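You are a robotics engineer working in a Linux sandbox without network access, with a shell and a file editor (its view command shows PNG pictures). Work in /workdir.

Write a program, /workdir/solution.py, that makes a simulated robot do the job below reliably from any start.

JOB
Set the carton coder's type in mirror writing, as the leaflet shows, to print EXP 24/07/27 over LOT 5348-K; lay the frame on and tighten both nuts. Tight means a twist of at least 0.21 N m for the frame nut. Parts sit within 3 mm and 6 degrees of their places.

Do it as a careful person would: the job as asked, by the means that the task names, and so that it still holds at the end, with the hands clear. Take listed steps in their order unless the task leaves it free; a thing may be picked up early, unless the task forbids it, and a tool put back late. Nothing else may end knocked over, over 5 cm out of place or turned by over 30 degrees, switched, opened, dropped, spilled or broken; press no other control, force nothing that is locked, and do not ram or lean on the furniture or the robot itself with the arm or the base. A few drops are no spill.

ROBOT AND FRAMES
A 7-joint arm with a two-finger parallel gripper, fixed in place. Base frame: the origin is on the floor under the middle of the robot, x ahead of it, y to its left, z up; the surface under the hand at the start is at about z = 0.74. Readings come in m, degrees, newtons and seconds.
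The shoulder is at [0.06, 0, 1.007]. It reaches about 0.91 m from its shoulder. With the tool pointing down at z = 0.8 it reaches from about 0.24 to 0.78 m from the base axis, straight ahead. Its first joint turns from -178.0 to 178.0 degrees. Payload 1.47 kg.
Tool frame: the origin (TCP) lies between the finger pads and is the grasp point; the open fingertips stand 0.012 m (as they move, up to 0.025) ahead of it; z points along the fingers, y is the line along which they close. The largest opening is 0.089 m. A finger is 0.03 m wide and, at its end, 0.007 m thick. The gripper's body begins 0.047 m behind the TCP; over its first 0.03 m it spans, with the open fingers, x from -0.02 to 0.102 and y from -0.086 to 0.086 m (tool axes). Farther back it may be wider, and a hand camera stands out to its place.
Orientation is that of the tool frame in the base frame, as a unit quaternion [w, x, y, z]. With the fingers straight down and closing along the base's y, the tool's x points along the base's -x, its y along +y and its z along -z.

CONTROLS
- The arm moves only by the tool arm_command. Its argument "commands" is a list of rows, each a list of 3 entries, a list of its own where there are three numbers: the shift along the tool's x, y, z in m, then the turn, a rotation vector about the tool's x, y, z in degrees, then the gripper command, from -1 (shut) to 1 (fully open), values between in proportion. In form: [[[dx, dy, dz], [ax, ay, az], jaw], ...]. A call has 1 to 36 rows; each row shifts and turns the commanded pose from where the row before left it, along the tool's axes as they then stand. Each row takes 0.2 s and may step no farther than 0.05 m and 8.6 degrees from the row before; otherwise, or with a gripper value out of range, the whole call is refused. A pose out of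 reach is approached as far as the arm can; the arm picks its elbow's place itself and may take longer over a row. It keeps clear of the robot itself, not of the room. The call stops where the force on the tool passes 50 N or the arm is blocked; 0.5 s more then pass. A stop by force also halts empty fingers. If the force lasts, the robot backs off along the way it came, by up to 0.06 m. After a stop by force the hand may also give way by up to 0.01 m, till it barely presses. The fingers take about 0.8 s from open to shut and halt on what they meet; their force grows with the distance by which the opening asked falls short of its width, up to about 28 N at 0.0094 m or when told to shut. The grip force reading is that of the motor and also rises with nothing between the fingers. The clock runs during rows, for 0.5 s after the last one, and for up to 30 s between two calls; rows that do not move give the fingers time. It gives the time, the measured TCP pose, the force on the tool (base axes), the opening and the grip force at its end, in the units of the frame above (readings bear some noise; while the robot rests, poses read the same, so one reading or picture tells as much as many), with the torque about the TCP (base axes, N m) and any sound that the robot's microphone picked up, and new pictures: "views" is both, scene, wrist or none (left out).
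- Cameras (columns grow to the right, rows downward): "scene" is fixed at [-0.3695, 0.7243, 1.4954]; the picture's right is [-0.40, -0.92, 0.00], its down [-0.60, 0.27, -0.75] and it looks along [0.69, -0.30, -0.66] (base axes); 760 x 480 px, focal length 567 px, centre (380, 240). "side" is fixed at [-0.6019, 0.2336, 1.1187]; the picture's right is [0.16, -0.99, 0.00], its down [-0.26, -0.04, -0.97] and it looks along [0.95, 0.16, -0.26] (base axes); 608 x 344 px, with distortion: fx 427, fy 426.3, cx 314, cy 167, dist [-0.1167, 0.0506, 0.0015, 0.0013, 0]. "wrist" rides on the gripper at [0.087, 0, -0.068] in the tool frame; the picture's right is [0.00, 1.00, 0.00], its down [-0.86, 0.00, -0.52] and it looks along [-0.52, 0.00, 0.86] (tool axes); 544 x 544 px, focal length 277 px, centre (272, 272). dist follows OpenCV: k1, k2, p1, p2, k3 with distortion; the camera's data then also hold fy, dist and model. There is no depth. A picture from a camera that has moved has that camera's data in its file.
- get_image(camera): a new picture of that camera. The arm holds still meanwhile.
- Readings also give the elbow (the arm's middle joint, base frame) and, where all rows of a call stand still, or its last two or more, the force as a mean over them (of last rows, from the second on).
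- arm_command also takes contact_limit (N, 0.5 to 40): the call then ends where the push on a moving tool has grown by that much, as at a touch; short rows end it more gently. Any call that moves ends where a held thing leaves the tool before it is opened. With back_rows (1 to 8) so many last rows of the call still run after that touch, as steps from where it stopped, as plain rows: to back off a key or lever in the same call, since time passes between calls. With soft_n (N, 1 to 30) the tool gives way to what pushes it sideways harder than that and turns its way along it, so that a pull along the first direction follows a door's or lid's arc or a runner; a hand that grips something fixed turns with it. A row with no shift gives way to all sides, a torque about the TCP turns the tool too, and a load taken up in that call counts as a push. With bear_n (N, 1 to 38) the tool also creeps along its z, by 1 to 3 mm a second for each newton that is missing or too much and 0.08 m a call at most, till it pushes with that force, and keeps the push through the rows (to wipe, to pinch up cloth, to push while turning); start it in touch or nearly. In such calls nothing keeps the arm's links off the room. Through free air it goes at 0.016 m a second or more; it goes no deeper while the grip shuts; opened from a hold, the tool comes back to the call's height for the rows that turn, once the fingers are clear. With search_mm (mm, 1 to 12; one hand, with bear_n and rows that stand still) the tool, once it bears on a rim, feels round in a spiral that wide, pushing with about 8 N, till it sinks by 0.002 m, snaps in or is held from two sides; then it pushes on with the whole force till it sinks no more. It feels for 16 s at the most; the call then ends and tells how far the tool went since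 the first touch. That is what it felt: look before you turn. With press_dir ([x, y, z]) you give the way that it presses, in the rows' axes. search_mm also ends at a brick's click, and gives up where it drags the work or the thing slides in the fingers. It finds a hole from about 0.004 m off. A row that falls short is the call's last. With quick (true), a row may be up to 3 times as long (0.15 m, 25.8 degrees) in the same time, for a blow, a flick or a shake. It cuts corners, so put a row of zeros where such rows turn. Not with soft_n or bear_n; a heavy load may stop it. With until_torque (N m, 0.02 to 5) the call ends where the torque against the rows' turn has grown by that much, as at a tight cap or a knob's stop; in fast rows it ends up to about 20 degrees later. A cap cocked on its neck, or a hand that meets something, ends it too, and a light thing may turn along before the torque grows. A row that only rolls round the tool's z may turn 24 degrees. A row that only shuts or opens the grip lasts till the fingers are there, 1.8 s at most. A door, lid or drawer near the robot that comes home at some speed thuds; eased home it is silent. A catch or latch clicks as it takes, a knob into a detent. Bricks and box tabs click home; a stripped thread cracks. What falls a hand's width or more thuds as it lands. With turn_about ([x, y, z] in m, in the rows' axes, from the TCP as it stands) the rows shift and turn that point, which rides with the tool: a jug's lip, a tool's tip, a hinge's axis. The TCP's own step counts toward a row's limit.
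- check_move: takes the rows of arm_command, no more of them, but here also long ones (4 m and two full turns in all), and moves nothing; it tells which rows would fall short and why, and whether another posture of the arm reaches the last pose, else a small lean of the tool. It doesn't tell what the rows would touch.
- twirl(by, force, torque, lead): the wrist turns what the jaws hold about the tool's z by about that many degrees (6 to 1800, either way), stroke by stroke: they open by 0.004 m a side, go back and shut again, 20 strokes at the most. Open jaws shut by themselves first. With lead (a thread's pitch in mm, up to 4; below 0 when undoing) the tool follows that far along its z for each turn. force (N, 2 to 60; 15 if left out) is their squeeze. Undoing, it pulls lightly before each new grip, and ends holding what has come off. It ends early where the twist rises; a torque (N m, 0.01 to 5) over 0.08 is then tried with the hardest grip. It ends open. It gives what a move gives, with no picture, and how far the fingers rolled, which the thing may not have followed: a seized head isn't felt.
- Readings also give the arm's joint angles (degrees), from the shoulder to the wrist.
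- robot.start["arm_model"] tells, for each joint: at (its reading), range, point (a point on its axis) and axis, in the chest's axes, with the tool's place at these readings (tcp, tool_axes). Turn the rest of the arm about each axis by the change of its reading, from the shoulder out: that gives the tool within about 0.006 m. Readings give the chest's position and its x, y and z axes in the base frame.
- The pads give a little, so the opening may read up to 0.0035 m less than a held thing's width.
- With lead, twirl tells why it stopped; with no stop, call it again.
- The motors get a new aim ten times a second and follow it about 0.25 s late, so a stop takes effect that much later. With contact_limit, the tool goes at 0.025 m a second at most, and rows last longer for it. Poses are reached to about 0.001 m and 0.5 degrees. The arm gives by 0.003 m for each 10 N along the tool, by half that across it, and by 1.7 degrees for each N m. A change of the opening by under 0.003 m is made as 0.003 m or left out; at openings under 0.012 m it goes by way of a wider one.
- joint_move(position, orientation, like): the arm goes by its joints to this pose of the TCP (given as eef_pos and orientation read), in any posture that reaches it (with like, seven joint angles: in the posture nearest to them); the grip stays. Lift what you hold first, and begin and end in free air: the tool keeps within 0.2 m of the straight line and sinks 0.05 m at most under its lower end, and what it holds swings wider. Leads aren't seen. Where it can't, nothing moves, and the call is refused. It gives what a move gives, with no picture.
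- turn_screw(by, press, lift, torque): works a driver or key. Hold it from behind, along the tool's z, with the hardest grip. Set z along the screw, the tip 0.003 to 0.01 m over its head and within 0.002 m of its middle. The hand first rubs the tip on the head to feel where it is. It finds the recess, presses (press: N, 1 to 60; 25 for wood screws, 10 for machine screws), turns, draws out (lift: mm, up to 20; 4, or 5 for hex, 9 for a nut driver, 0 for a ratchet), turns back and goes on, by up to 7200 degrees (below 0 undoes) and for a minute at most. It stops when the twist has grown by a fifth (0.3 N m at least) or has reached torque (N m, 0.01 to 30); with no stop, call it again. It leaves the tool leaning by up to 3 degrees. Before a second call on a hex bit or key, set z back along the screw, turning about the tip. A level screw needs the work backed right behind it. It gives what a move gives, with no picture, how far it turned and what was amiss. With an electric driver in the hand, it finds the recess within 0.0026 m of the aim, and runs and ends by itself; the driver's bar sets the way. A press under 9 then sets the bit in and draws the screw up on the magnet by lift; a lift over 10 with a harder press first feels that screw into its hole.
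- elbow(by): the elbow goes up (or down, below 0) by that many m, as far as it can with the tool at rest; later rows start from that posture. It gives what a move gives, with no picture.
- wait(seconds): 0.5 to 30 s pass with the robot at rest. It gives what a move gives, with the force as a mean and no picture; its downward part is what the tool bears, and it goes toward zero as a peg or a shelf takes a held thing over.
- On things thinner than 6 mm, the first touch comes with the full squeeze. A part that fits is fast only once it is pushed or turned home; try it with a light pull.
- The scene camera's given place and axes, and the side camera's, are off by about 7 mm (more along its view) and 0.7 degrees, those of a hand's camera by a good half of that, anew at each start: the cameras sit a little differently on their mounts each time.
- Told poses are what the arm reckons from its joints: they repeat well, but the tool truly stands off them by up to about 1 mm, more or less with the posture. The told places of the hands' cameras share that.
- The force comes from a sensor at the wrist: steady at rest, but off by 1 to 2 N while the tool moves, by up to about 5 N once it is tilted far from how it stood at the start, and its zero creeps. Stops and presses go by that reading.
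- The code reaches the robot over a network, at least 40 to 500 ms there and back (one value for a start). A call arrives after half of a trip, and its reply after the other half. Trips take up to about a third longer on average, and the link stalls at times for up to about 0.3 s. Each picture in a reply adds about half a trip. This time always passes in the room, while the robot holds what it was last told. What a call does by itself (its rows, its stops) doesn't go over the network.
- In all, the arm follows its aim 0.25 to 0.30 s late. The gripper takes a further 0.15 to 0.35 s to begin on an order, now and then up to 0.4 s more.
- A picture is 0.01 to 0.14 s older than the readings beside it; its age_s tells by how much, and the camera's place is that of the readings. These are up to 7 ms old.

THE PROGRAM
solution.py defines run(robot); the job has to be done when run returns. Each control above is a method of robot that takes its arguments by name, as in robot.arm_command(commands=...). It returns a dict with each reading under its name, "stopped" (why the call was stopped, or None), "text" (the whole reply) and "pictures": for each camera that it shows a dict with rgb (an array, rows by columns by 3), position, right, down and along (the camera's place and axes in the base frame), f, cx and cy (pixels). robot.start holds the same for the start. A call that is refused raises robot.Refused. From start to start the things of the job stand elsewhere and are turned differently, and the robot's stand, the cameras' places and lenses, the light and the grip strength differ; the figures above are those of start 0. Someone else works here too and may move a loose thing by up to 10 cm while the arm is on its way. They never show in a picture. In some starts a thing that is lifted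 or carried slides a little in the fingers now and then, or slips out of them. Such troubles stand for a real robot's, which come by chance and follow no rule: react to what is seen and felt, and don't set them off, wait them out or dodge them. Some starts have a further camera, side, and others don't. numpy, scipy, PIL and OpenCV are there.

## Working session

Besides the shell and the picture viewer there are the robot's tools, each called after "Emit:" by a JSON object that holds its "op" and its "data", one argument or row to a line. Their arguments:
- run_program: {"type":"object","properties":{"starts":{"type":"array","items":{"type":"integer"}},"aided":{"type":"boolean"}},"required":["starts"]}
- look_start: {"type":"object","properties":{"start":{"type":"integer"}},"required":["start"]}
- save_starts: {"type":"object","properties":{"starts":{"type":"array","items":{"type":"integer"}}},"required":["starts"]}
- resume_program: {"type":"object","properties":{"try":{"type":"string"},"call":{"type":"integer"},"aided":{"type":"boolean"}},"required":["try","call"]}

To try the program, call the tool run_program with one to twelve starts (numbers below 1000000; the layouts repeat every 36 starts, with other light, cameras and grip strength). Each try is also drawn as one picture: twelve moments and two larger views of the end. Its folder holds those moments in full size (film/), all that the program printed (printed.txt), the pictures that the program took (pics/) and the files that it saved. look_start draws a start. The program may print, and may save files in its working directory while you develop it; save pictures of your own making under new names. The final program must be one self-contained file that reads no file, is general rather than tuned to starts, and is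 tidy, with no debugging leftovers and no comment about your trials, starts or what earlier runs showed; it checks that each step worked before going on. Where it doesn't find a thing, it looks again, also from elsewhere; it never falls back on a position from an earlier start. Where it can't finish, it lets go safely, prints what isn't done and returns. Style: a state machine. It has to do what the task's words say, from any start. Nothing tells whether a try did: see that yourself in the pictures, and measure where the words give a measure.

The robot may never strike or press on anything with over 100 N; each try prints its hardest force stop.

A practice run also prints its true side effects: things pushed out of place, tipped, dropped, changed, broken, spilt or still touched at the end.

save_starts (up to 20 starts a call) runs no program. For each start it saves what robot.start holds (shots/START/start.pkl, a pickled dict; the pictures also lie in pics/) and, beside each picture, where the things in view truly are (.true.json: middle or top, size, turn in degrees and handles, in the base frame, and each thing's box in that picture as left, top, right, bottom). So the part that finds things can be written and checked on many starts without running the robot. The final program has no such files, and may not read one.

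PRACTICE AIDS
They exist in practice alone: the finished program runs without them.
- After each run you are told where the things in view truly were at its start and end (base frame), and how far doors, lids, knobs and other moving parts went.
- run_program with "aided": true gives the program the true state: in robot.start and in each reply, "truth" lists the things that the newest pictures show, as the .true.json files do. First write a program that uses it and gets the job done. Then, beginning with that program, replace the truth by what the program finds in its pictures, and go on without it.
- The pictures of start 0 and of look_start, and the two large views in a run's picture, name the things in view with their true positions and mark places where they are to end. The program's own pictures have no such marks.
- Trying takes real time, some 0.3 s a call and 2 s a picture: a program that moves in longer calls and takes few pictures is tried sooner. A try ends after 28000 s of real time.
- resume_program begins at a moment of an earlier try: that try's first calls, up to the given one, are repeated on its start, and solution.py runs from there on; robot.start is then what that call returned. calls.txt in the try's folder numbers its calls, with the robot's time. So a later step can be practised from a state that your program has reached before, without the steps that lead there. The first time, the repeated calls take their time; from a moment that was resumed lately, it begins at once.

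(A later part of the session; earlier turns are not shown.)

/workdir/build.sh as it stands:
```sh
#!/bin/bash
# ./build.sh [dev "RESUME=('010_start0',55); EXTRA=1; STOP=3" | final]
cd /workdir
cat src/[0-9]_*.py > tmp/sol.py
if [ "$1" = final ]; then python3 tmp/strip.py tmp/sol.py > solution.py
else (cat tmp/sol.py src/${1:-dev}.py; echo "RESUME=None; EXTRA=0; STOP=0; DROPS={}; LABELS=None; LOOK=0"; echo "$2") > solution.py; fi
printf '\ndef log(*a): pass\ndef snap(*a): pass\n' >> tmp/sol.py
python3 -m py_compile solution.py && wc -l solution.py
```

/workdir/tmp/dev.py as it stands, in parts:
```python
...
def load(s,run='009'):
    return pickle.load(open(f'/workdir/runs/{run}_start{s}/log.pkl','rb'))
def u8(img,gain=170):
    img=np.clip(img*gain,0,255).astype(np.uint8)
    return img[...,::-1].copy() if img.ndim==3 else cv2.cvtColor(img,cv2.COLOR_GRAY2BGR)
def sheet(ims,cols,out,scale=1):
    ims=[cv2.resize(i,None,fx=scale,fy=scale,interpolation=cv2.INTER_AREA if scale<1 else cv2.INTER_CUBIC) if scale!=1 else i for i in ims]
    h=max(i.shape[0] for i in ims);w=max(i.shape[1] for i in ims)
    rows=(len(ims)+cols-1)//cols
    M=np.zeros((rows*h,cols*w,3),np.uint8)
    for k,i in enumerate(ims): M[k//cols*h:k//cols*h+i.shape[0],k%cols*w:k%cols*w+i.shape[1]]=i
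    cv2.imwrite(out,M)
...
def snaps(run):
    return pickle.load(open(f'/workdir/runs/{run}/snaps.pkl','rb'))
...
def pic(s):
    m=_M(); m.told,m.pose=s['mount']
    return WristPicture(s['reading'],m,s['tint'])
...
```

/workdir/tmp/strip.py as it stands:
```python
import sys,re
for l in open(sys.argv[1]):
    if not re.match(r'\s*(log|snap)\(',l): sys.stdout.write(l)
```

View /workdir/runs/032_start69/film.png

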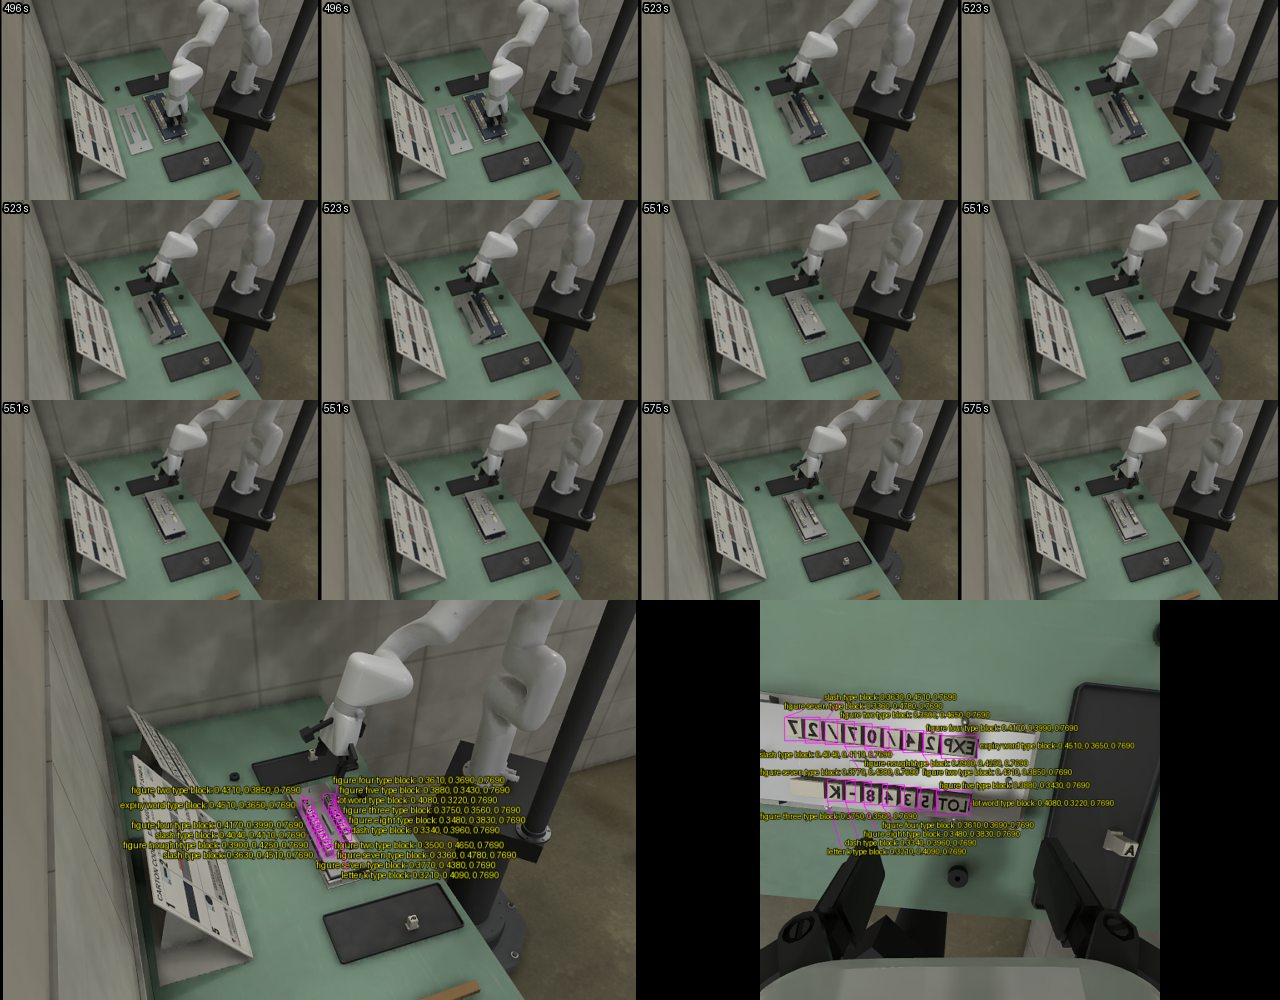

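```bash
cd /workdir && ./build.sh dev ""
```

```text
2246 solution.py
```

Emit:
{"op": "run_program", "data": {
  "starts": [72,73,74,75,76,77,78,79]
}}

```text
start 72: the program ran to its end; ended at 1115 s after 381 calls; force stops 0; side effects: none; picture: runs/033_start72/film.png
truly, at the start (base frame, m): expiry word type block middle [0.356, 0.256, 0.757], turned 60.0 degrees; figure two type block middle [0.626, 0.277, 0.761], turned -38.0 degrees; figure four type block middle [0.626, 0.36, 0.761], turned -38.0 degrees; slash type block middle [0.168, 0.649, 0.761], turned -59.0 degrees; figure nought type block middle [0.545, 0.172, 0.761], turned -38.0 degrees; figure seven type block middle [0.254, 0.76, 0.761], turned -59.0 degrees; slash type block middle [0.112, 0.614, 0.761], turned -59.0 degrees; figure two type block middle [0.224, 0.683, 0.761], turned -59.0 degrees; figure seven type block middle [0.666, 0.329, 0.761], turned -38.0 degrees; lot word type block middle [0.318, 0.381, 0.757], turned 167.0 degrees; figure five type block middle [0.505, 0.203, 0.761], turned -38.0 degrees; figure three type block middle [0.546, 0.255, 0.761], turned -38.0 degrees; figure four type block middle [0.281, 0.718, 0.761], turned -59.0 degrees; figure eight type block middle [0.198, 0.726, 0.761], turned -59.0 degrees; dash type block middle [0.085, 0.657, 0.761], turned -59.0 degrees; letter k type block middle [0.586, 0.307, 0.761], turned -38.0 degrees
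truly, at the end (base frame, m): expiry word type block middle [0.451, 0.434, 0.769], turned -45.0 degrees; figure two type block middle [0.35, 0.535, 0.769], turned -45.0 degrees; figure four type block middle [0.361, 0.439, 0.769], turned -45.0 degrees; slash type block middle [0.403, 0.481, 0.769], turned -45.0 degrees; figure nought type block middle [0.39, 0.495, 0.769], turned -45.0 degrees; figure seven type block middle [0.377, 0.508, 0.769], turned -45.0 degrees; slash type block middle [0.363, 0.521, 0.769], turned -45.0 degrees; figure two type block middle [0.43, 0.454, 0.769], turned -45.0 degrees; figure seven type block middle [0.336, 0.549, 0.769], turned -45.0 degrees; lot word type block middle [0.408, 0.392, 0.769], turned -45.0 degrees; figure five type block middle [0.388, 0.412, 0.769], turned -45.0 degrees; figure three type block middle [0.375, 0.426, 0.769], turned -45.0 degrees; figure four type block middle [0.417, 0.468, 0.769], turned -45.0 degrees; figure eight type block middle [0.348, 0.452, 0.769], turned -44.0 degrees; dash type block middle [0.334, 0.466, 0.769], turned -45.0 degrees; letter k type block middle [0.321, 0.479, 0.769], turned -45.0 degrees
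Done: the type is set, the frame is on and both nuts are tight.
left 0 real 1173

start 73: the program ran to its end; ended at 903 s after 326 calls; force stops 0; side effects: none; picture: runs/033_start73/film.png
truly, at the start (base frame, m): expiry word type block middle [0.35, 0.239, 0.757], turned -36.0 degrees; figure two type block middle [0.663, 0.17, 0.761], turned -52.0 degrees; figure four type block middle [0.685, 0.25, 0.761], turned -52.0 degrees; slash type block middle [0.239, 0.531, 0.761], turned -50.0 degrees; figure nought type block middle [0.559, 0.09, 0.761], turned -52.0 degrees; figure seven type block middle [0.309, 0.653, 0.761], turned -50.0 degrees; slash type block middle [0.188, 0.488, 0.761], turned -50.0 degrees; figure two type block middle [0.29, 0.573, 0.761], turned -50.0 degrees; figure seven type block middle [0.715, 0.211, 0.761], turned -52.0 degrees; lot word type block middle [0.252, 0.354, 0.757], turned 22.0 degrees; figure five type block middle [0.528, 0.129, 0.761], turned -52.0 degrees; figure three type block middle [0.58, 0.169, 0.761], turned -52.0 degrees; figure four type block middle [0.341, 0.615, 0.761], turned -50.0 degrees; figure eight type block middle [0.258, 0.611, 0.761], turned -50.0 degrees; dash type block middle [0.156, 0.527, 0.761], turned -50.0 degrees; letter k type block middle [0.632, 0.21, 0.761], turned -52.0 degrees
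truly, at the end (base frame, m): expiry word type block middle [0.486, 0.329, 0.769], turned -45.0 degrees; figure two type block middle [0.385, 0.429, 0.769], turned -45.0 degrees; figure four type block middle [0.396, 0.333, 0.769], turned -45.0 degrees; slash type block middle [0.439, 0.376, 0.769], turned -44.0 degrees; figure nought type block middle [0.425, 0.389, 0.769], turned -45.0 degrees; figure seven type block middle [0.412, 0.402, 0.769], turned -45.0 degrees; slash type block middle [0.398, 0.416, 0.769], turned -45.0 degrees; figure two type block middle [0.465, 0.349, 0.769], turned -45.0 degrees; figure seven type block middle [0.372, 0.443, 0.769], turned -45.0 degrees; lot word type block middle [0.444, 0.286, 0.769], turned -45.0 degrees; figure five type block middle [0.424, 0.306, 0.769], turned -45.0 degrees; figure three type block middle [0.41, 0.32, 0.769], turned -45.0 degrees; figure four type block middle [0.452, 0.362, 0.769], turned -45.0 degrees; figure eight type block middle [0.383, 0.346, 0.769], turned -45.0 degrees; dash type block middle [0.37, 0.36, 0.769], turned -45.0 degrees; letter k type block middle [0.356, 0.374, 0.769], turned -45.0 degrees
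Done: the type is set, the frame is on and both nuts are tight.
left 0 real 1058

start 74: the program ran to its end; ended at 1102 s after 363 calls; force stops 0; side effects: none; picture: runs/033_start74/film.png
truly, at the start (base frame, m): expiry word type block middle [0.295, 0.22, 0.757], turned 123.0 degrees; figure two type block middle [0.632, 0.212, 0.761], turned -37.0 degrees; figure four type block middle [0.632, 0.294, 0.761], turned -37.0 degrees; slash type block middle [0.163, 0.532, 0.761], turned -48.0 degrees; figure nought type block middle [0.552, 0.107, 0.761], turned -37.0 degrees; figure seven type block middle [0.227, 0.657, 0.761], turned -48.0 degrees; slash type block middle [0.114, 0.487, 0.761], turned -48.0 degrees; figure two type block middle [0.212, 0.576, 0.761], turned -48.0 degrees; figure seven type block middle [0.672, 0.264, 0.761], turned -37.0 degrees; lot word type block middle [0.211, 0.367, 0.757], turned -26.0 degrees; figure five type block middle [0.512, 0.137, 0.761], turned -37.0 degrees; figure three type block middle [0.552, 0.189, 0.761], turned -37.0 degrees; figure four type block middle [0.261, 0.62, 0.761], turned -48.0 degrees; figure eight type block middle [0.178, 0.613, 0.761], turned -48.0 degrees; dash type block middle [0.08, 0.524, 0.761], turned -48.0 degrees; letter k type block middle [0.592, 0.242, 0.761], turned -37.0 degrees
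truly, at the end (base frame, m): expiry word type block middle [0.416, 0.329, 0.769], turned -45.0 degrees; figure two type block middle [0.314, 0.429, 0.769], turned -46.0 degrees; figure four type block middle [0.326, 0.333, 0.769], turned -45.0 degrees; slash type block middle [0.368, 0.376, 0.769], turned -45.0 degrees; figure nought type block middle [0.354, 0.389, 0.769], turned -45.0 degrees; figure seven type block middle [0.341, 0.403, 0.769], turned -45.0 degrees; slash type block middle [0.328, 0.416, 0.769], turned -45.0 degrees; figure two type block middle [0.395, 0.349, 0.769], turned -45.0 degrees; figure seven type block middle [0.301, 0.443, 0.769], turned -45.0 degrees; lot word type block middle [0.373, 0.286, 0.769], turned -45.0 degrees; figure five type block middle [0.353, 0.306, 0.769], turned -45.0 degrees; figure three type block middle [0.34, 0.32, 0.769], turned -45.0 degrees; figure four type block middle [0.382, 0.363, 0.769], turned -45.0 degrees; figure eight type block middle [0.313, 0.347, 0.769], turned -45.0 degrees; dash type block middle [0.299, 0.36, 0.769], turned -45.0 degrees; letter k type block middle [0.285, 0.374, 0.769], turned -45.0 degrees
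Done: the type is set, the frame is on and both nuts are tight.
left 0 real 1157

start 75: the program ran to its end; ended at 890 s after 298 calls; force stops 0; side effects: none; picture: runs/033_start75/film.png
truly, at the start (base frame, m): expiry word type block middle [0.323, -0.064, 0.757], turned 120.0 degrees; figure two type block middle [0.215, -0.422, 0.761], turned -138.0 degrees; figure four type block middle [0.296, -0.437, 0.761], turned -138.0 degrees; slash type block middle [0.592, -0.003, 0.761], turned -139.0 degrees; figure nought type block middle [0.127, -0.324, 0.761], turned -138.0 degrees; figure seven type block middle [0.716, -0.071, 0.761], turned -139.0 degrees; slash type block middle [0.549, 0.047, 0.761], turned -139.0 degrees; figure two type block middle [0.635, -0.053, 0.761], turned -139.0 degrees; figure seven type block middle [0.259, -0.471, 0.761], turned -138.0 degrees; lot word type block middle [0.413, 0.003, 0.757], turned 121.0 degrees; figure five type block middle [0.164, -0.29, 0.761], turned -138.0 degrees; figure three type block middle [0.208, -0.339, 0.761], turned -138.0 degrees; figure four type block middle [0.678, -0.103, 0.761], turned -139.0 degrees; figure eight type block middle [0.673, -0.02, 0.761], turned -139.0 degrees; dash type block middle [0.587, 0.08, 0.761], turned -139.0 degrees; letter k type block middle [0.252, -0.388, 0.761], turned -138.0 degrees
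truly, at the end (base frame, m): expiry word type block middle [0.399, -0.274, 0.769], turned -135.0 degrees; figure two type block middle [0.5, -0.173, 0.769], turned -135.0 degrees; figure four type block middle [0.404, -0.184, 0.769], turned -135.0 degrees; slash type block middle [0.447, -0.226, 0.769], turned -135.0 degrees; figure nought type block middle [0.46, -0.213, 0.769], turned -135.0 degrees; figure seven type block middle [0.473, -0.199, 0.769], turned -135.0 degrees; slash type block middle [0.487, -0.186, 0.769], turned -135.0 degrees; figure two type block middle [0.419, -0.253, 0.769], turned -135.0 degrees; figure seven type block middle [0.514, -0.159, 0.769], turned -135.0 degrees; lot word type block middle [0.357, -0.231, 0.769], turned -135.0 degrees; figure five type block middle [0.377, -0.211, 0.769], turned -135.0 degrees; figure three type block middle [0.39, -0.198, 0.769], turned -135.0 degrees; figure four type block middle [0.433, -0.24, 0.769], turned -135.0 degrees; figure eight type block middle [0.418, -0.171, 0.769], turned -135.0 degrees; dash type block middle [0.431, -0.157, 0.769], turned -135.0 degrees; letter k type block middle [0.444, -0.143, 0.769], turned -135.0 degrees
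Done: the type is set, the frame is on and both nuts are tight.
left 0 real 1121

start 76: the program ran to its end; ended at 1268 s after 410 calls; force stops 0; side effects: none; picture: runs/033_start76/film.png
truly, at the start (base frame, m): expiry word type block middle [0.337, 0.368, 0.757], turned 132.0 degrees; figure two type block middle [0.695, 0.254, 0.761], turned -49.0 degrees; figure four type block middle [0.712, 0.335, 0.761], turned -49.0 degrees; slash type block middle [0.197, 0.594, 0.761], turned -45.0 degrees; figure nought type block middle [0.597, 0.167, 0.761], turned -49.0 degrees; figure seven type block middle [0.256, 0.722, 0.761], turned -45.0 degrees; slash type block middle [0.151, 0.547, 0.761], turned -45.0 degrees; figure two type block middle [0.244, 0.64, 0.761], turned -45.0 degrees; figure seven type block middle [0.745, 0.298, 0.761], turned -49.0 degrees; lot word type block middle [0.411, 0.264, 0.757], turned -158.0 degrees; figure five type block middle [0.563, 0.204, 0.761], turned -49.0 degrees; figure three type block middle [0.613, 0.248, 0.761], turned -49.0 degrees; figure four type block middle [0.291, 0.687, 0.761], turned -45.0 degrees; figure eight type block middle [0.209, 0.676, 0.761], turned -45.0 degrees; dash type block middle [0.115, 0.583, 0.761], turned -45.0 degrees; letter k type block middle [0.662, 0.292, 0.761], turned -49.0 degrees
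truly, at the end (base frame, m): expiry word type block middle [0.486, 0.4, 0.769], turned -45.0 degrees; figure two type block middle [0.385, 0.5, 0.769], turned -45.0 degrees; figure four type block middle [0.396, 0.404, 0.769], turned -45.0 degrees; slash type block middle [0.439, 0.447, 0.769], turned -45.0 degrees; figure nought type block middle [0.425, 0.46, 0.769], turned -45.0 degrees; figure seven type block middle [0.412, 0.474, 0.769], turned -45.0 degrees; slash type block middle [0.398, 0.486, 0.769], turned -45.0 degrees; figure two type block middle [0.465, 0.419, 0.769], turned -46.0 degrees; figure seven type block middle [0.371, 0.514, 0.769], turned -45.0 degrees; lot word type block middle [0.443, 0.357, 0.769], turned -45.0 degrees; figure five type block middle [0.423, 0.378, 0.769], turned -45.0 degrees; figure three type block middle [0.409, 0.39, 0.769], turned -45.0 degrees; figure four type block middle [0.452, 0.433, 0.769], turned -45.0 degrees; figure eight type block middle [0.383, 0.418, 0.769], turned -45.0 degrees; dash type block middle [0.369, 0.431, 0.769], turned -45.0 degrees; letter k type block middle [0.355, 0.444, 0.769], turned -45.0 degrees
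Done: the type is set, the frame is on and both nuts are tight.
left 0 real 1347

start 77: the program ran to its end; ended at 1157 s after 362 calls; force stops 0; side effects: none; picture: runs/033_start77/film.png
truly, at the start (base frame, m): expiry word type block middle [0.43, 0.025, 0.757], turned -37.0 degrees; figure two type block middle [0.629, 0.15, 0.761], turned -55.0 degrees; figure four type block middle [0.655, 0.229, 0.761], turned -55.0 degrees; slash type block middle [0.157, 0.463, 0.761], turned -41.0 degrees; figure nought type block middle [0.521, 0.075, 0.761], turned -55.0 degrees; figure seven type block middle [0.206, 0.596, 0.761], turned -41.0 degrees; slash type block middle [0.114, 0.413, 0.761], turned -41.0 degrees; figure two type block middle [0.2, 0.513, 0.761], turned -41.0 degrees; figure seven type block middle [0.684, 0.188, 0.761], turned -55.0 degrees; lot word type block middle [0.137, 0.321, 0.757], turned -157.0 degrees; figure five type block middle [0.492, 0.116, 0.761], turned -55.0 degrees; figure three type block middle [0.547, 0.153, 0.761], turned -55.0 degrees; figure four type block middle [0.244, 0.563, 0.761], turned -41.0 degrees; figure eight type block middle [0.163, 0.546, 0.761], turned -41.0 degrees; dash type block middle [0.076, 0.446, 0.761], turned -41.0 degrees; letter k type block middle [0.601, 0.191, 0.761], turned -55.0 degrees
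truly, at the end (base frame, m): expiry word type block middle [0.451, 0.293, 0.769], turned -45.0 degrees; figure two type block middle [0.629, 0.15, 0.761], turned -55.0 degrees; figure four type block middle [0.655, 0.229, 0.761], turned -55.0 degrees; slash type block middle [0.269, 0.388, 0.777], turned -118.0 degrees; figure nought type block middle [0.521, 0.075, 0.761], turned -55.0 degrees; figure seven type block middle [0.206, 0.596, 0.761], turned -41.0 degrees; slash type block middle [0.114, 0.413, 0.761], turned -41.0 degrees; figure two type block middle [0.43, 0.313, 0.769], turned -44.0 degrees; figure seven type block middle [0.684, 0.188, 0.761], turned -55.0 degrees; lot word type block middle [0.137, 0.321, 0.757], turned -157.0 degrees; figure five type block middle [0.492, 0.116, 0.761], turned -55.0 degrees; figure three type block middle [0.547, 0.153, 0.761], turned -55.0 degrees; figure four type block middle [0.417, 0.326, 0.769], turned -45.0 degrees; figure eight type block middle [0.163, 0.546, 0.761], turned -41.0 degrees; dash type block middle [0.076, 0.446, 0.761], turned -41.0 degrees; letter k type block middle [0.601, 0.191, 0.761], turned -55.0 degrees
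Not finished: the part '/' couldn't be put in place. Not in place: /, 0, 7, /, 2, 7, LOT, 5, 3, 4, 8, -, K, blank, frame, nut, nut
left 17 real 1164

start 78: the program ran to its end; ended at 1085 s after 375 calls; force stops 0; side effects: none; picture: runs/033_start78/film.png
truly, at the start (base frame, m): expiry word type block middle [0.215, 0.37, 0.757], turned -35.0 degrees; figure two type block middle [0.521, 0.286, 0.761], turned -51.0 degrees; figure four type block middle [0.54, 0.366, 0.761], turned -51.0 degrees; slash type block middle [0.093, 0.604, 0.761], turned -40.0 degrees; figure nought type block middle [0.419, 0.202, 0.761], turned -51.0 degrees; figure seven type block middle [0.14, 0.738, 0.761], turned -40.0 degrees; slash type block middle [0.051, 0.554, 0.761], turned -40.0 degrees; figure two type block middle [0.136, 0.655, 0.761], turned -40.0 degrees; figure seven type block middle [0.572, 0.328, 0.761], turned -51.0 degrees; lot word type block middle [0.151, 0.444, 0.757], turned 10.0 degrees; figure five type block middle [0.387, 0.241, 0.761], turned -51.0 degrees; figure three type block middle [0.438, 0.282, 0.761], turned -51.0 degrees; figure four type block middle [0.178, 0.705, 0.761], turned -40.0 degrees; figure eight type block middle [0.097, 0.687, 0.761], turned -40.0 degrees; dash type block middle [0.012, 0.586, 0.761], turned -40.0 degrees; letter k type block middle [0.489, 0.324, 0.761], turned -51.0 degrees
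truly, at the end (base frame, m): expiry word type block middle [0.379, 0.435, 0.769], turned -45.0 degrees; figure two type block middle [0.278, 0.536, 0.769], turned -45.0 degrees; figure four type block middle [0.346, 0.469, 0.769], turned -45.0 degrees; slash type block middle [0.332, 0.482, 0.769], turned -45.0 degrees; figure nought type block middle [0.319, 0.496, 0.769], turned -45.0 degrees; figure seven type block middle [0.265, 0.549, 0.769], turned -45.0 degrees; slash type block middle [0.292, 0.522, 0.769], turned -45.0 degrees; figure two type block middle [0.359, 0.455, 0.769], turned -45.0 degrees; figure seven type block middle [0.305, 0.509, 0.769], turned -45.0 degrees; lot word type block middle [0.337, 0.393, 0.769], turned -45.0 degrees; figure five type block middle [0.317, 0.412, 0.769], turned -46.0 degrees; figure three type block middle [0.303, 0.426, 0.769], turned -45.0 degrees; figure four type block middle [0.29, 0.44, 0.769], turned -45.0 degrees; figure eight type block middle [0.277, 0.453, 0.769], turned -45.0 degrees; dash type block middle [0.263, 0.466, 0.769], turned -45.0 degrees; letter k type block middle [0.25, 0.48, 0.769], turned -45.0 degrees
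Done: the type is set, the frame is on and both nuts are tight.
left 0 real 1174

start 79: the program ran to its end; ended at 1028 s after 317 calls; force stops 0; side effects: none; picture: runs/033_start79/film.png
truly, at the start (base frame, m): expiry word type block middle [0.222, 0.311, 0.757], turned 128.0 degrees; figure two type block middle [0.545, 0.237, 0.761], turned -44.0 degrees; figure four type block middle [0.554, 0.32, 0.761], turned -44.0 degrees; slash type block middle [0.131, 0.551, 0.761], turned -43.0 degrees; figure nought type block middle [0.454, 0.142, 0.761], turned -44.0 degrees; figure seven type block middle [0.184, 0.682, 0.761], turned -43.0 degrees; slash type block middle [0.086, 0.503, 0.761], turned -43.0 degrees; figure two type block middle [0.176, 0.599, 0.761], turned -43.0 degrees; figure seven type block middle [0.59, 0.285, 0.761], turned -44.0 degrees; lot word type block middle [-0.056, 0.592, 0.757], turned -63.0 degrees; figure five type block middle [0.418, 0.176, 0.761], turned -44.0 degrees; figure three type block middle [0.463, 0.224, 0.761], turned -44.0 degrees; figure four type block middle [0.221, 0.648, 0.761], turned -43.0 degrees; figure eight type block middle [0.139, 0.633, 0.761], turned -43.0 degrees; dash type block middle [0.049, 0.537, 0.761], turned -43.0 degrees; letter k type block middle [0.509, 0.272, 0.761], turned -44.0 degrees
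truly, at the end (base frame, m): expiry word type block middle [0.38, 0.364, 0.769], turned -45.0 degrees; figure two type block middle [0.279, 0.465, 0.769], turned -45.0 degrees; figure four type block middle [0.346, 0.398, 0.769], turned -45.0 degrees; slash type block middle [0.333, 0.411, 0.769], turned -45.0 degrees; figure nought type block middle [0.319, 0.425, 0.769], turned -45.0 degrees; figure seven type block middle [0.266, 0.478, 0.769], turned -45.0 degrees; slash type block middle [0.293, 0.451, 0.769], turned -45.0 degrees; figure two type block middle [0.36, 0.384, 0.769], turned -45.0 degrees; figure seven type block middle [0.306, 0.438, 0.769], turned -45.0 degrees; lot word type block middle [0.338, 0.322, 0.769], turned -45.0 degrees; figure five type block middle [0.317, 0.342, 0.769], turned -45.0 degrees; figure three type block middle [0.304, 0.355, 0.769], turned -45.0 degrees; figure four type block middle [0.29, 0.369, 0.769], turned -45.0 degrees; figure eight type block middle [0.277, 0.382, 0.769], turned -45.0 degrees; dash type block middle [0.263, 0.395, 0.769], turned -45.0 degrees; letter k type block middle [0.25, 0.409, 0.769], turned -45.0 degrees
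Done: the type is set, the frame is on and both nuts are tight.
left 0 real 1129
```

```bash
cd /workdir; python3 tmp/ev.py 033 2>&1 | cut -c1-200 | head -90
```

```text
033_start72 felt 4 relays 5 holder 0.66 | [65]held:2 0.77 z-1.7 r0.0 ; [122]held:0 0.84 z-1.7 r0.0 ; [140] NOTE unwind [45.6, 17.8, 14.8, 129.3, -64.3, -1.1, 54. ; [142] NOTE unwound [54.2, -20.2, 1.6
033_start73 felt 2 relays 1 holder 0.71 | [286]sits:frame 0.68 ; [326]sits:clock 0.69
033_start74 felt 2 relays 2 holder 0.65 | [136]felt:7 4.5 ; [137]held:7 0.76 z-3.8 r0.0 ; [309]held:frame 0.86 z-4.8 r-0.1 ; [315]sits:frame 0.64 ; [363]sits:clock 0.65
033_start75 felt 1 relays 0 holder 0.75 | [254]held:frame 0.84 z0.6 r-2.4 ; [260]sits:frame 0.65 ; [298]sits:clock 0.69
033_start76 felt 0 relays 7 holder 0.71 | [34] LOST <369.6 374.9 850.2 ; [34]search:EXP ; [36]sits:EXP 0.16 ; [52] LOST <659.9 67.1 748.9 ; [52]search:EXP ; [71] LOST <473.2 337.9 794.5 ; [71]search:E
033_start77 felt 22 relays 14 holder 0.87 | [58]held:4 0.76 z-3.7 r0.0 ; [71] LOST <358.0 365.7 849.2 ; [71]search:/ ; [73]sits:/ 0.26 ; [90] LOST <631.8 -50.1 747.5 ; [90]search:/ ; [107] LOST <665.0
033_start78 felt 2 relays 3 holder 0.60 | [285] LOST <225.9 424.1 772.0 ; [285]search:blank ; [287]sits:blank 0.50 ; [292] LOST <226.0 424.3 772.2 ; [292]search:blank ; [294]sits:blank 0.50 ; [324]sit
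033_start79 felt 0 relays 1 holder 0.63 | [181]held:5 0.87 z-4.1 r0.0 ; [195]held:3 0.77 z-2.9 r0.0 ; [282]sits:frame 0.66 ; [317]sits:clock 0.69
```

```bash
cd /workdir && grep -n "== choose /" runs/033_start77/log.txt | head -3; awk '/== choose \//{f=1} f' runs/033_start77/log.txt | cut -c1-230 | head -90
```

```text
47:[63] == choose / clock 144 real 126
61:[76] == choose / clock 172 real 155
81:[95] == choose / clock 225 real 204
[63] == choose / clock 144 real 126
[63] == approach / clock 144 real 126
[65] approach /<156.9 462.7 776.0|0.00 0.00 -41.99> t0.50 /<157.8 463.1 776.0|0.00 0.00 -41.04> t0.62 grip(h180 l0 z8 o38 D) None [58.0, 12.8, 21.3, 125.7, -6.9, 42.7, -54.2]
[65] == take / clock 148 real 129
[68] shut 0.0179 0.0180 <0.5 0.2 0.6|0.11 -0.04 -0.18>
[70] == deliver / clock 157 real 135
[71]   + arm_command stopped in row 7: the held thing left the tool; the commanded pose is now the measured one
[71] LOST <358.0 365.7 849.2|-67.98 -166.54 -0.00>
[71] == search / clock 159 real 138
[73] sits 0.2644 /
[73] spot <309.3 354.5 765.9|75.51 72.97 -1.38> 0.8447
[73] spot <475.8 307.9 754.1|38.98 -81.96 -106.81> 0.3433
[73] spot <362.8 420.8 754.1|38.98 -81.96 -106.81> 0.2979
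[76] fallen <305.5 353.3 760.0|49.48 99.83 -39.69> 0.8170 317 8
[76] == choose / clock 172 real 155
[76] == approach / clock 172 real 155
[78] refit 0.7712 91
[78] approach /<305.5 353.3 760.0|49.48 99.83 -39.69> t0.00 /<305.4 353.1 759.9|50.00 100.39 -39.24> t0.00 grip(h0 l112 z-31 o37 relay w26 f0.83) <631.8 -50.1 747.5|103.25 55.31 -85.42> [35.8, 9.0, 23.9, 128.8, -9.1, 47.7, 120.5]
[78] == take / clock 185 real 166
[81] shut 0.0260 0.0260 <-0.0 0.1 0.0|0.12 0.19 -0.13>
[83] == stand_aside / clock 193 real 172
[88] lowered 0.0010 True [ -1.1   0.1 -32.2]
[90] place <631.8 -50.1 747.5|103.25 55.31 -85.42> grip(h0 l113 z-31 o37 relay w26 f0.83) [7.0, 36.3, -7.9, 89.8, -5.9, 60.8, 126.9]
[90] LOST <631.8 -50.1 747.5|103.25 55.31 -85.42>
[90] == search / clock 209 real 187
[92] spot <630.6 -51.8 745.9|108.21 56.07 -83.03> 0.8600
[92] spot <416.7 -80.4 740.1|162.29 21.37 -40.52> 0.4690
[92] spot <369.5 -73.3 758.1|14.65 -74.79 -32.19> 0.4496
[92] spot <819.8 -105.6 738.7|35.16 131.21 14.56> 0.3521
[92] spot <548.4 -129.9 763.9|-30.19 -23.17 -131.21> 0.3752
[92] spot <653.4 -262.3 745.9|104.09 -33.69 -45.64> 0.2564
[92] spot <738.1 -172.8 750.0|71.57 -54.92 -11.77> 0.3308
[92] spot <612.5 -195.9 763.9|-30.19 -23.17 -131.21> 0.3100
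[95] fallen <630.7 -52.8 747.2|92.25 51.47 -92.61> 0.7622 282 6
[95] == choose / clock 225 real 204
[95] == approach / clock 225 real 204
[97] refit 0.9492 112
[97] approach /<630.7 -52.8 747.2|92.25 51.47 -92.61> t0.00 /<630.6 -52.7 747.3|92.00 50.79 -92.51> t0.00 grip(h0 l90 z-7 o29 relay w18 f0.89) <665.0 1.4 747.6|109.85 30.35 -109.85> [4.0, 31.0, -10.1, 100.4, 7.4, 49.8, 112.5]
[97] == take / clock 236 real 211
[100] shut 0.0179 0.0180 <-0.4 0.1 -0.1|-0.10 0.02 -0.25>
[102] == stand_aside / clock 244 real 220
[105] lowered -0.0000 True [  0.1   0.4 -32.8]
[107] place <665.0 1.4 747.6|109.85 30.35 -109.85> grip(h0 l90 z-8 o29 relay w18 f0.89) [10.8, 37.4, -12.9, 90.4, 9.8, 53.4, 143.3]
[107] LOST <665.0 1.4 747.6|109.85 30.35 -109.85>
[107] == search / clock 256 real 230
[109] spot <666.4 0.8 745.9|104.09 -33.69 -45.64> 0.8186
[109] spot <432.9 -36.5 736.1|110.40 -110.40 -29.58> 0.5701
[109] spot <621.1 -218.3 745.9|114.87 -17.12 69.77> 0.3619
[109] spot <537.6 -157.7 742.0|130.33 51.15 -75.25> 0.3775
[109] spot <702.3 -212.1 750.0|71.57 -54.92 -11.77> 0.3337
[109] spot <856.9 -49.7 758.0|-14.31 68.59 101.53> 0.3171
[109] spot <807.0 -95.5 758.0|-14.31 68.59 101.53> 0.3125
[109] spot <760.5 -142.9 758.0|-14.31 68.59 101.53> 0.3252
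[109] spot <800.6 -122.0 738.7|35.16 131.21 14.56> 0.3231
[112] fallen <665.3 2.1 747.3|24.83 -88.43 23.79> 0.7398 273 10
[112] == choose / clock 273 real 249
[112] == approach / clock 273 real 249
[114] refit 0.8812 89
[114] approach /<665.3 2.1 747.3|24.83 -88.43 23.79> t0.00 /<665.3 1.9 747.5|25.11 -88.92 23.70> t0.00 grip(h0 l53 z0 o29 relay w18 f0.42) <264.9 380.9 792.9|6.46 -10.82 61.48> [-50.0, 37.6, 48.3, 123.9, 2.9, 0.5, -49.1]
[114] == take / clock 281 real 255
[117] shut 0.0179 0.0180 <0.3 -0.1 0.1|0.05 -0.05 0.14>
[119] == stand_aside / clock 290 real 262
[124] lowered 0.0001 True [  0.1   0.6 -31.9]
[126] place <264.9 380.9 792.9|6.46 -10.82 61.48> grip(h-0 l53 z-0 o29 relay w18 f0.42) [33.5, 46.8, 40.3, 81.6, -20.2, 102.1, 16.0]
[126] LOST <264.9 380.9 792.9|6.46 -10.82 61.48>
[126] == search / clock 306 real 278
[128] sits 0.0070 /
[128] spot <195.5 194.4 738.7|135.88 -1.05 -14.99> 0.5697
[128] spot <267.5 384.7 754.0|166.30 68.88 0.00> 0.4874
[128] spot <81.6 295.3 745.9|104.63 38.53 -54.75> 0.3108
[128] spot <410.7 200.1 761.3|38.94 23.70 30.93> 0.3577
[128] spot <378.5 246.2 758.0|49.90 35.40 36.86> 0.3262
[131] fallen <207.8 203.0 755.8|79.56 52.34 14.61> 0.3455 142 22
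[134] fallen <266.6 386.0 792.1|-2.02 -0.78 61.25> 0.7897 308 3
[134] == choose / clock 330 real 306
[134] == approach / clock 330 real 306
[136] approach /<267.2 385.5 792.1|0.00 0.00 61.24> t0.76 /<267.2 385.6 792.1|0.00 0.00 61.44> t0.69 grip(h0 l0 z8 o38 D) None [9.5, 4.6, 52.4, 134.7, -5.6, 42.5, 4.6]
[136] == take / clock 338 real 311
[139] shut 0.0179 0.0180 <0.1 0.0 0.5|-0.06 0.10 0.26>
[141] == deliver / clock 346 real 317
[142] held 0.7173 <-0.0 -0.0 -0.1|0.00 0.00 0.00>
[142] holder 0.9175 289 <0.3 0.2 -0.1|0.00 0.01 -0.00>
[143] lowered 0.0156 True [ -0.2  -0.2 -16.4]
[144]   + arm_command the tool went since the first touch: [-0.0014, -0.0006, -0.0002]
[144] felt 0.0151 <0.1 -0.9 -15.1|-0.45 -0.14 -0.37>
[145] held 0.6887 <-0.0 -0.0 -0.1|0.00 0.00 0.00>
[145] holder 0.9068 282 <0.3 -0.3 -0.3|-0.00 0.02 -0.12>
[146] lowered 0.0156 True [ -0.3  -0.1 -16.4]
[147]   + arm_command the tool went since the first touch: [-0.0016, -0.0009, -0.0006]
[147] felt 0.0148 <0.4 -1.1 -14.8|-0.89 -0.59 -1.36>
```

```bash
cd /workdir && awk '/\[147\] felt/{f=1} f' runs/033_start77/log.txt | cut -c1-230 | head -60; cat tmp/v1.py; python3 - <<'E'
import pickle
s=pickle.load(open('/workdir/runs/033_start77/snaps.pkl','rb'))
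print([(i,x['tag'],x['call']) for i,x in enumerate(s)])
E
```

```text
[147] felt 0.0148 <0.4 -1.1 -14.8|-0.89 -0.59 -1.36>
[147] == stand_aside / clock 393 real 382
[151] lowered -0.0001 True [  0.7   0.3 -32.1]
[153] place <268.1 386.7 792.0|0.00 0.00 61.98> grip(h-0 l0 z8 o38 D) [10.6, 5.2, 51.3, 134.3, -5.8, 42.6, 4.3]
[153] == approach / clock 407 real 397
[155] approach /<268.1 386.7 792.0|0.00 0.00 61.98> t0.69 /<267.6 386.7 792.0|0.00 0.00 61.25> t0.69 grip(h0 l0 z8 o38 D) None [10.5, 5.0, 51.3, 134.2, -5.5, 42.8, 4.0]
[155] == take / clock 409 real 399
[158] shut 0.0179 0.0180 <-0.2 -0.1 -0.1|0.10 0.06 0.07>
[160] == deliver / clock 417 real 406
[161] held 0.6957 <-0.0 -0.0 -0.1|0.00 0.00 0.00>
[161] holder 0.9175 289 <0.3 -0.2 -0.2|0.00 0.02 -0.13>
[162] lowered 0.0150 True [  0.3   0.  -17. ]
[163]   + arm_command the tool went since the first touch: [-0.0012, -0.001, -0.0003]
[163] felt 0.0145 <0.3 -1.1 -14.6|-0.87 -0.75 -0.82>
[164] held 0.6509 <-0.0 -0.0 0.0|0.00 0.00 0.00>
[164] holder 0.9035 281 <0.8 -0.3 -0.2|0.00 0.00 -0.08>
[165] lowered 0.0152 True [  1.7   0.2 -16.8]
[166]   + arm_command the tool went since the first touch: [-0.0012, -0.0007, -0.001]
[166] felt 0.0138 <1.4 -1.0 -13.9|-0.80 -0.26 0.11>
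[166] == stand_aside / clock 464 real 472
[170] lowered 0.0002 True [  1.3   0.5 -31.8]
[172] place <268.1 386.7 792.0|0.00 0.00 61.79> grip(h-0 l0 z8 o38 D) [12.8, 5.1, 49.1, 134.0, -5.5, 43.0, 4.3]
[172] == approach / clock 478 real 486
[174] approach /<268.1 386.7 792.0|0.00 0.00 61.79> t0.69 /<268.6 386.4 792.0|0.00 0.00 61.21> t0.68 grip(h0 l0 z8 o38 D) None [12.7, 4.8, 49.1, 134.2, -5.3, 42.9, 4.1]
[174] == take / clock 480 real 488
[177] shut 0.0179 0.0180 <-0.3 -0.6 0.2|0.06 -0.10 0.13>
[179] == deliver / clock 489 real 494
[180] held 0.6463 <-0.0 0.0 -0.1|0.00 0.00 0.00>
[180] holder 0.9045 284 <0.7 -0.6 -0.2|0.00 0.01 -0.01>
[181] lowered 0.0152 True [  1.1  -0.3 -16.8]
[182]   + arm_command the tool went since the first touch: [-0.0013, -0.0013, -0.0005]
[182] felt 0.0146 <0.9 -1.2 -14.6|-1.36 -0.36 -0.86>
[183] held 0.6498 <-0.0 -0.0 -0.2|0.00 0.00 0.00>
[183] holder 0.9100 283 <0.9 -0.4 -0.0|0.00 0.01 -0.01>
[184] lowered 0.0151 True [  0.9   0.8 -16.9]
[185]   + arm_command the tool went since the first touch: [-0.0003, -0.0007, -0.0008]
[185] felt 0.0141 <0.4 -0.7 -14.1|-0.72 -0.01 1.15>
[185] == stand_aside / clock 536 real 558
[189] lowered 0.0003 True [  0.2   0.2 -31.7]
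[191] place <268.1 386.7 792.0|0.00 0.00 61.84> grip(h-0 l0 z8 o38 D) [13.6, 5.2, 48.3, 133.8, -5.7, 43.4, 3.8]
[191] == approach / clock 550 real 570
[193] approach /<268.1 386.7 792.0|0.00 0.00 61.84> t0.68 /<268.0 387.0 792.0|0.00 0.00 61.57> t0.69 grip(h0 l0 z8 o38 D) None [13.5, 4.7, 48.4, 134.3, -5.2, 42.7, 3.9]
[193] == take / clock 552 real 572
[196] shut 0.0179 0.0180 <-0.5 0.4 -0.4|-0.10 -0.06 -0.12>
[198] == deliver / clock 560 real 578
[199] held 0.6528 <-0.0 -0.0 0.1|0.00 0.00 0.00>
[199] holder 0.8956 283 <0.7 -0.4 -0.4|-0.00 0.02 -0.00>
[200] lowered 0.0147 True [ -1.3  -0.1 -17.3]
[201]   + arm_command the tool went since the first touch: [-0.0023, -0.0004, -0.0006]
[201] felt 0.0140 <0.1 -1.5 -14.1|-0.99 -0.50 -0.35>
[202] held 0.6714 <-0.0 0.0 0.0|0.00 0.00 0.00>
[202] holder 0.9038 282 <0.9 -0.7 -0.0|0.00 0.00 -0.01>
[203] lowered 0.0145 True [  0.    0.4 -17.5]
[204]   + arm_command the tool went since the first touch: [-0.0009, -0.0001, -0.0007]
[204] felt 0.0135 <0.7 -0.5 -13.5|-0.18 -0.32 -0.61>
[204] == stand_aside / clock 607 real 638
[209] lowered -0.0000 True [ -0.5  -0.1 -32. ]
[211] place <268.1 386.7 792.0|0.00 0.00 61.59> grip(h0 l0 z8 o38 D) [15.5, 4.5, 46.3, 134.2, -4.5, 43.0, 3.5]
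[211] == approach / clock 622 real 653
[213] approach /<268.1 386.7 792.0|0.00 0.00 61.59> t0.69 /<268.1 386.4 792.0|0.00 0.00 61.25> t0.68 grip(h0 l0 z8 o38 D) None [15.5, 4.8, 46.2, 134.0, -4.8, 43.0, 3.7]
from dev import *
run=sys.argv[1]; tags=sys.argv[2].split(','); lo=int(sys.argv[3]); hi=int(sys.argv[4])
S=[s for s in snaps(run) if s['tag'] in tags and lo<=s['call']<=hi]
ims=[]
for s in S[:12]:
    p=pic(s); im=u8(p.rgb); cv2.putText(im,'%s %d'%(s['tag'],s['call']),(5,20),0,0.7,(0,0,255),2); ims.append(im)
sheet(ims,4 if len(ims)>6 else 3,'/workdir/tmp/v1.png',float(sys.argv[5]) if len(sys.argv)>5 else 0.8)
[(0, 'hover', 34), (1, 'after', 38), (2, 'hover', 46), (3, 'after', 50), (4, 'hover', 58), (5, 'after', 63), (6, 'search', 73), (7, 'examine', 74), (8, 'examine', 75), (9, 'examine', 76), (10, 'down', 90), (11, 'search', 92), (12, 'examine', 93), (13, 'examine', 94), (14, 'examine', 95), (15, 'down', 107), (16, 'search', 109), (17, 'examine', 110), (18, 'examine', 111), (19, 'examine', 112), (20, 'down', 126), (21, 'search', 128), (22, 'examine', 129), (23, 'examine', 130), (24, 'examine', 131), (25, 'examine', 132), (26, 'examine', 133), (27, 'examine', 134), (28, 'hover', 142), (29, 'hover', 145), (30, 'down', 153), (31, 'hover', 161), (32, 'hover', 164), (33, 'down', 172), (34, 'hover', 180), (35, 'hover', 183), (36, 'down', 191), (37, 'hover', 199), (38, 'hover', 202), (39, 'down', 211), (40, 'hover', 219), (41, 'hover', 222), (42, 'down', 230), (43, 'hover', 238), (44, 'hover', 241), (45, 'down', 249), (46, 'hover', 257), (47, 'hover', 260), (48, 'down', 268), (49, 'hover', 276), (50, 'hover', 279), (51, 'down', 287), (52, 'search', 296), (53, 'search', 298), (54, 'examine', 299), (55, 'examine', 300), (56, 'examine', 301), (57, 'hover', 309), (58, 'hover',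 312), (59, 'down', 321), (60, 'hover', 329), (61, 'hover', 332), (62, 'down', 342), (63, 'hover', 350), (64, 'hover', 353), (65, 'down', 361)]
```

```bash
cd /workdir/tmp && python3 - <<'E'
from dev import *
S=snaps('033_start77')
ims=[]
for i in (4,28,31,37,27,63):
    s=S[i]; p=pic(s); im=u8(p.rgb); cv2.putText(im,'%s %d'%(s['tag'],s['call']),(5,20),0,0.7,(0,0,255),2); ims.append(im)
sheet(ims,3,'/workdir/tmp/v1.png',1.0)
E
```

```text
(no output)
```

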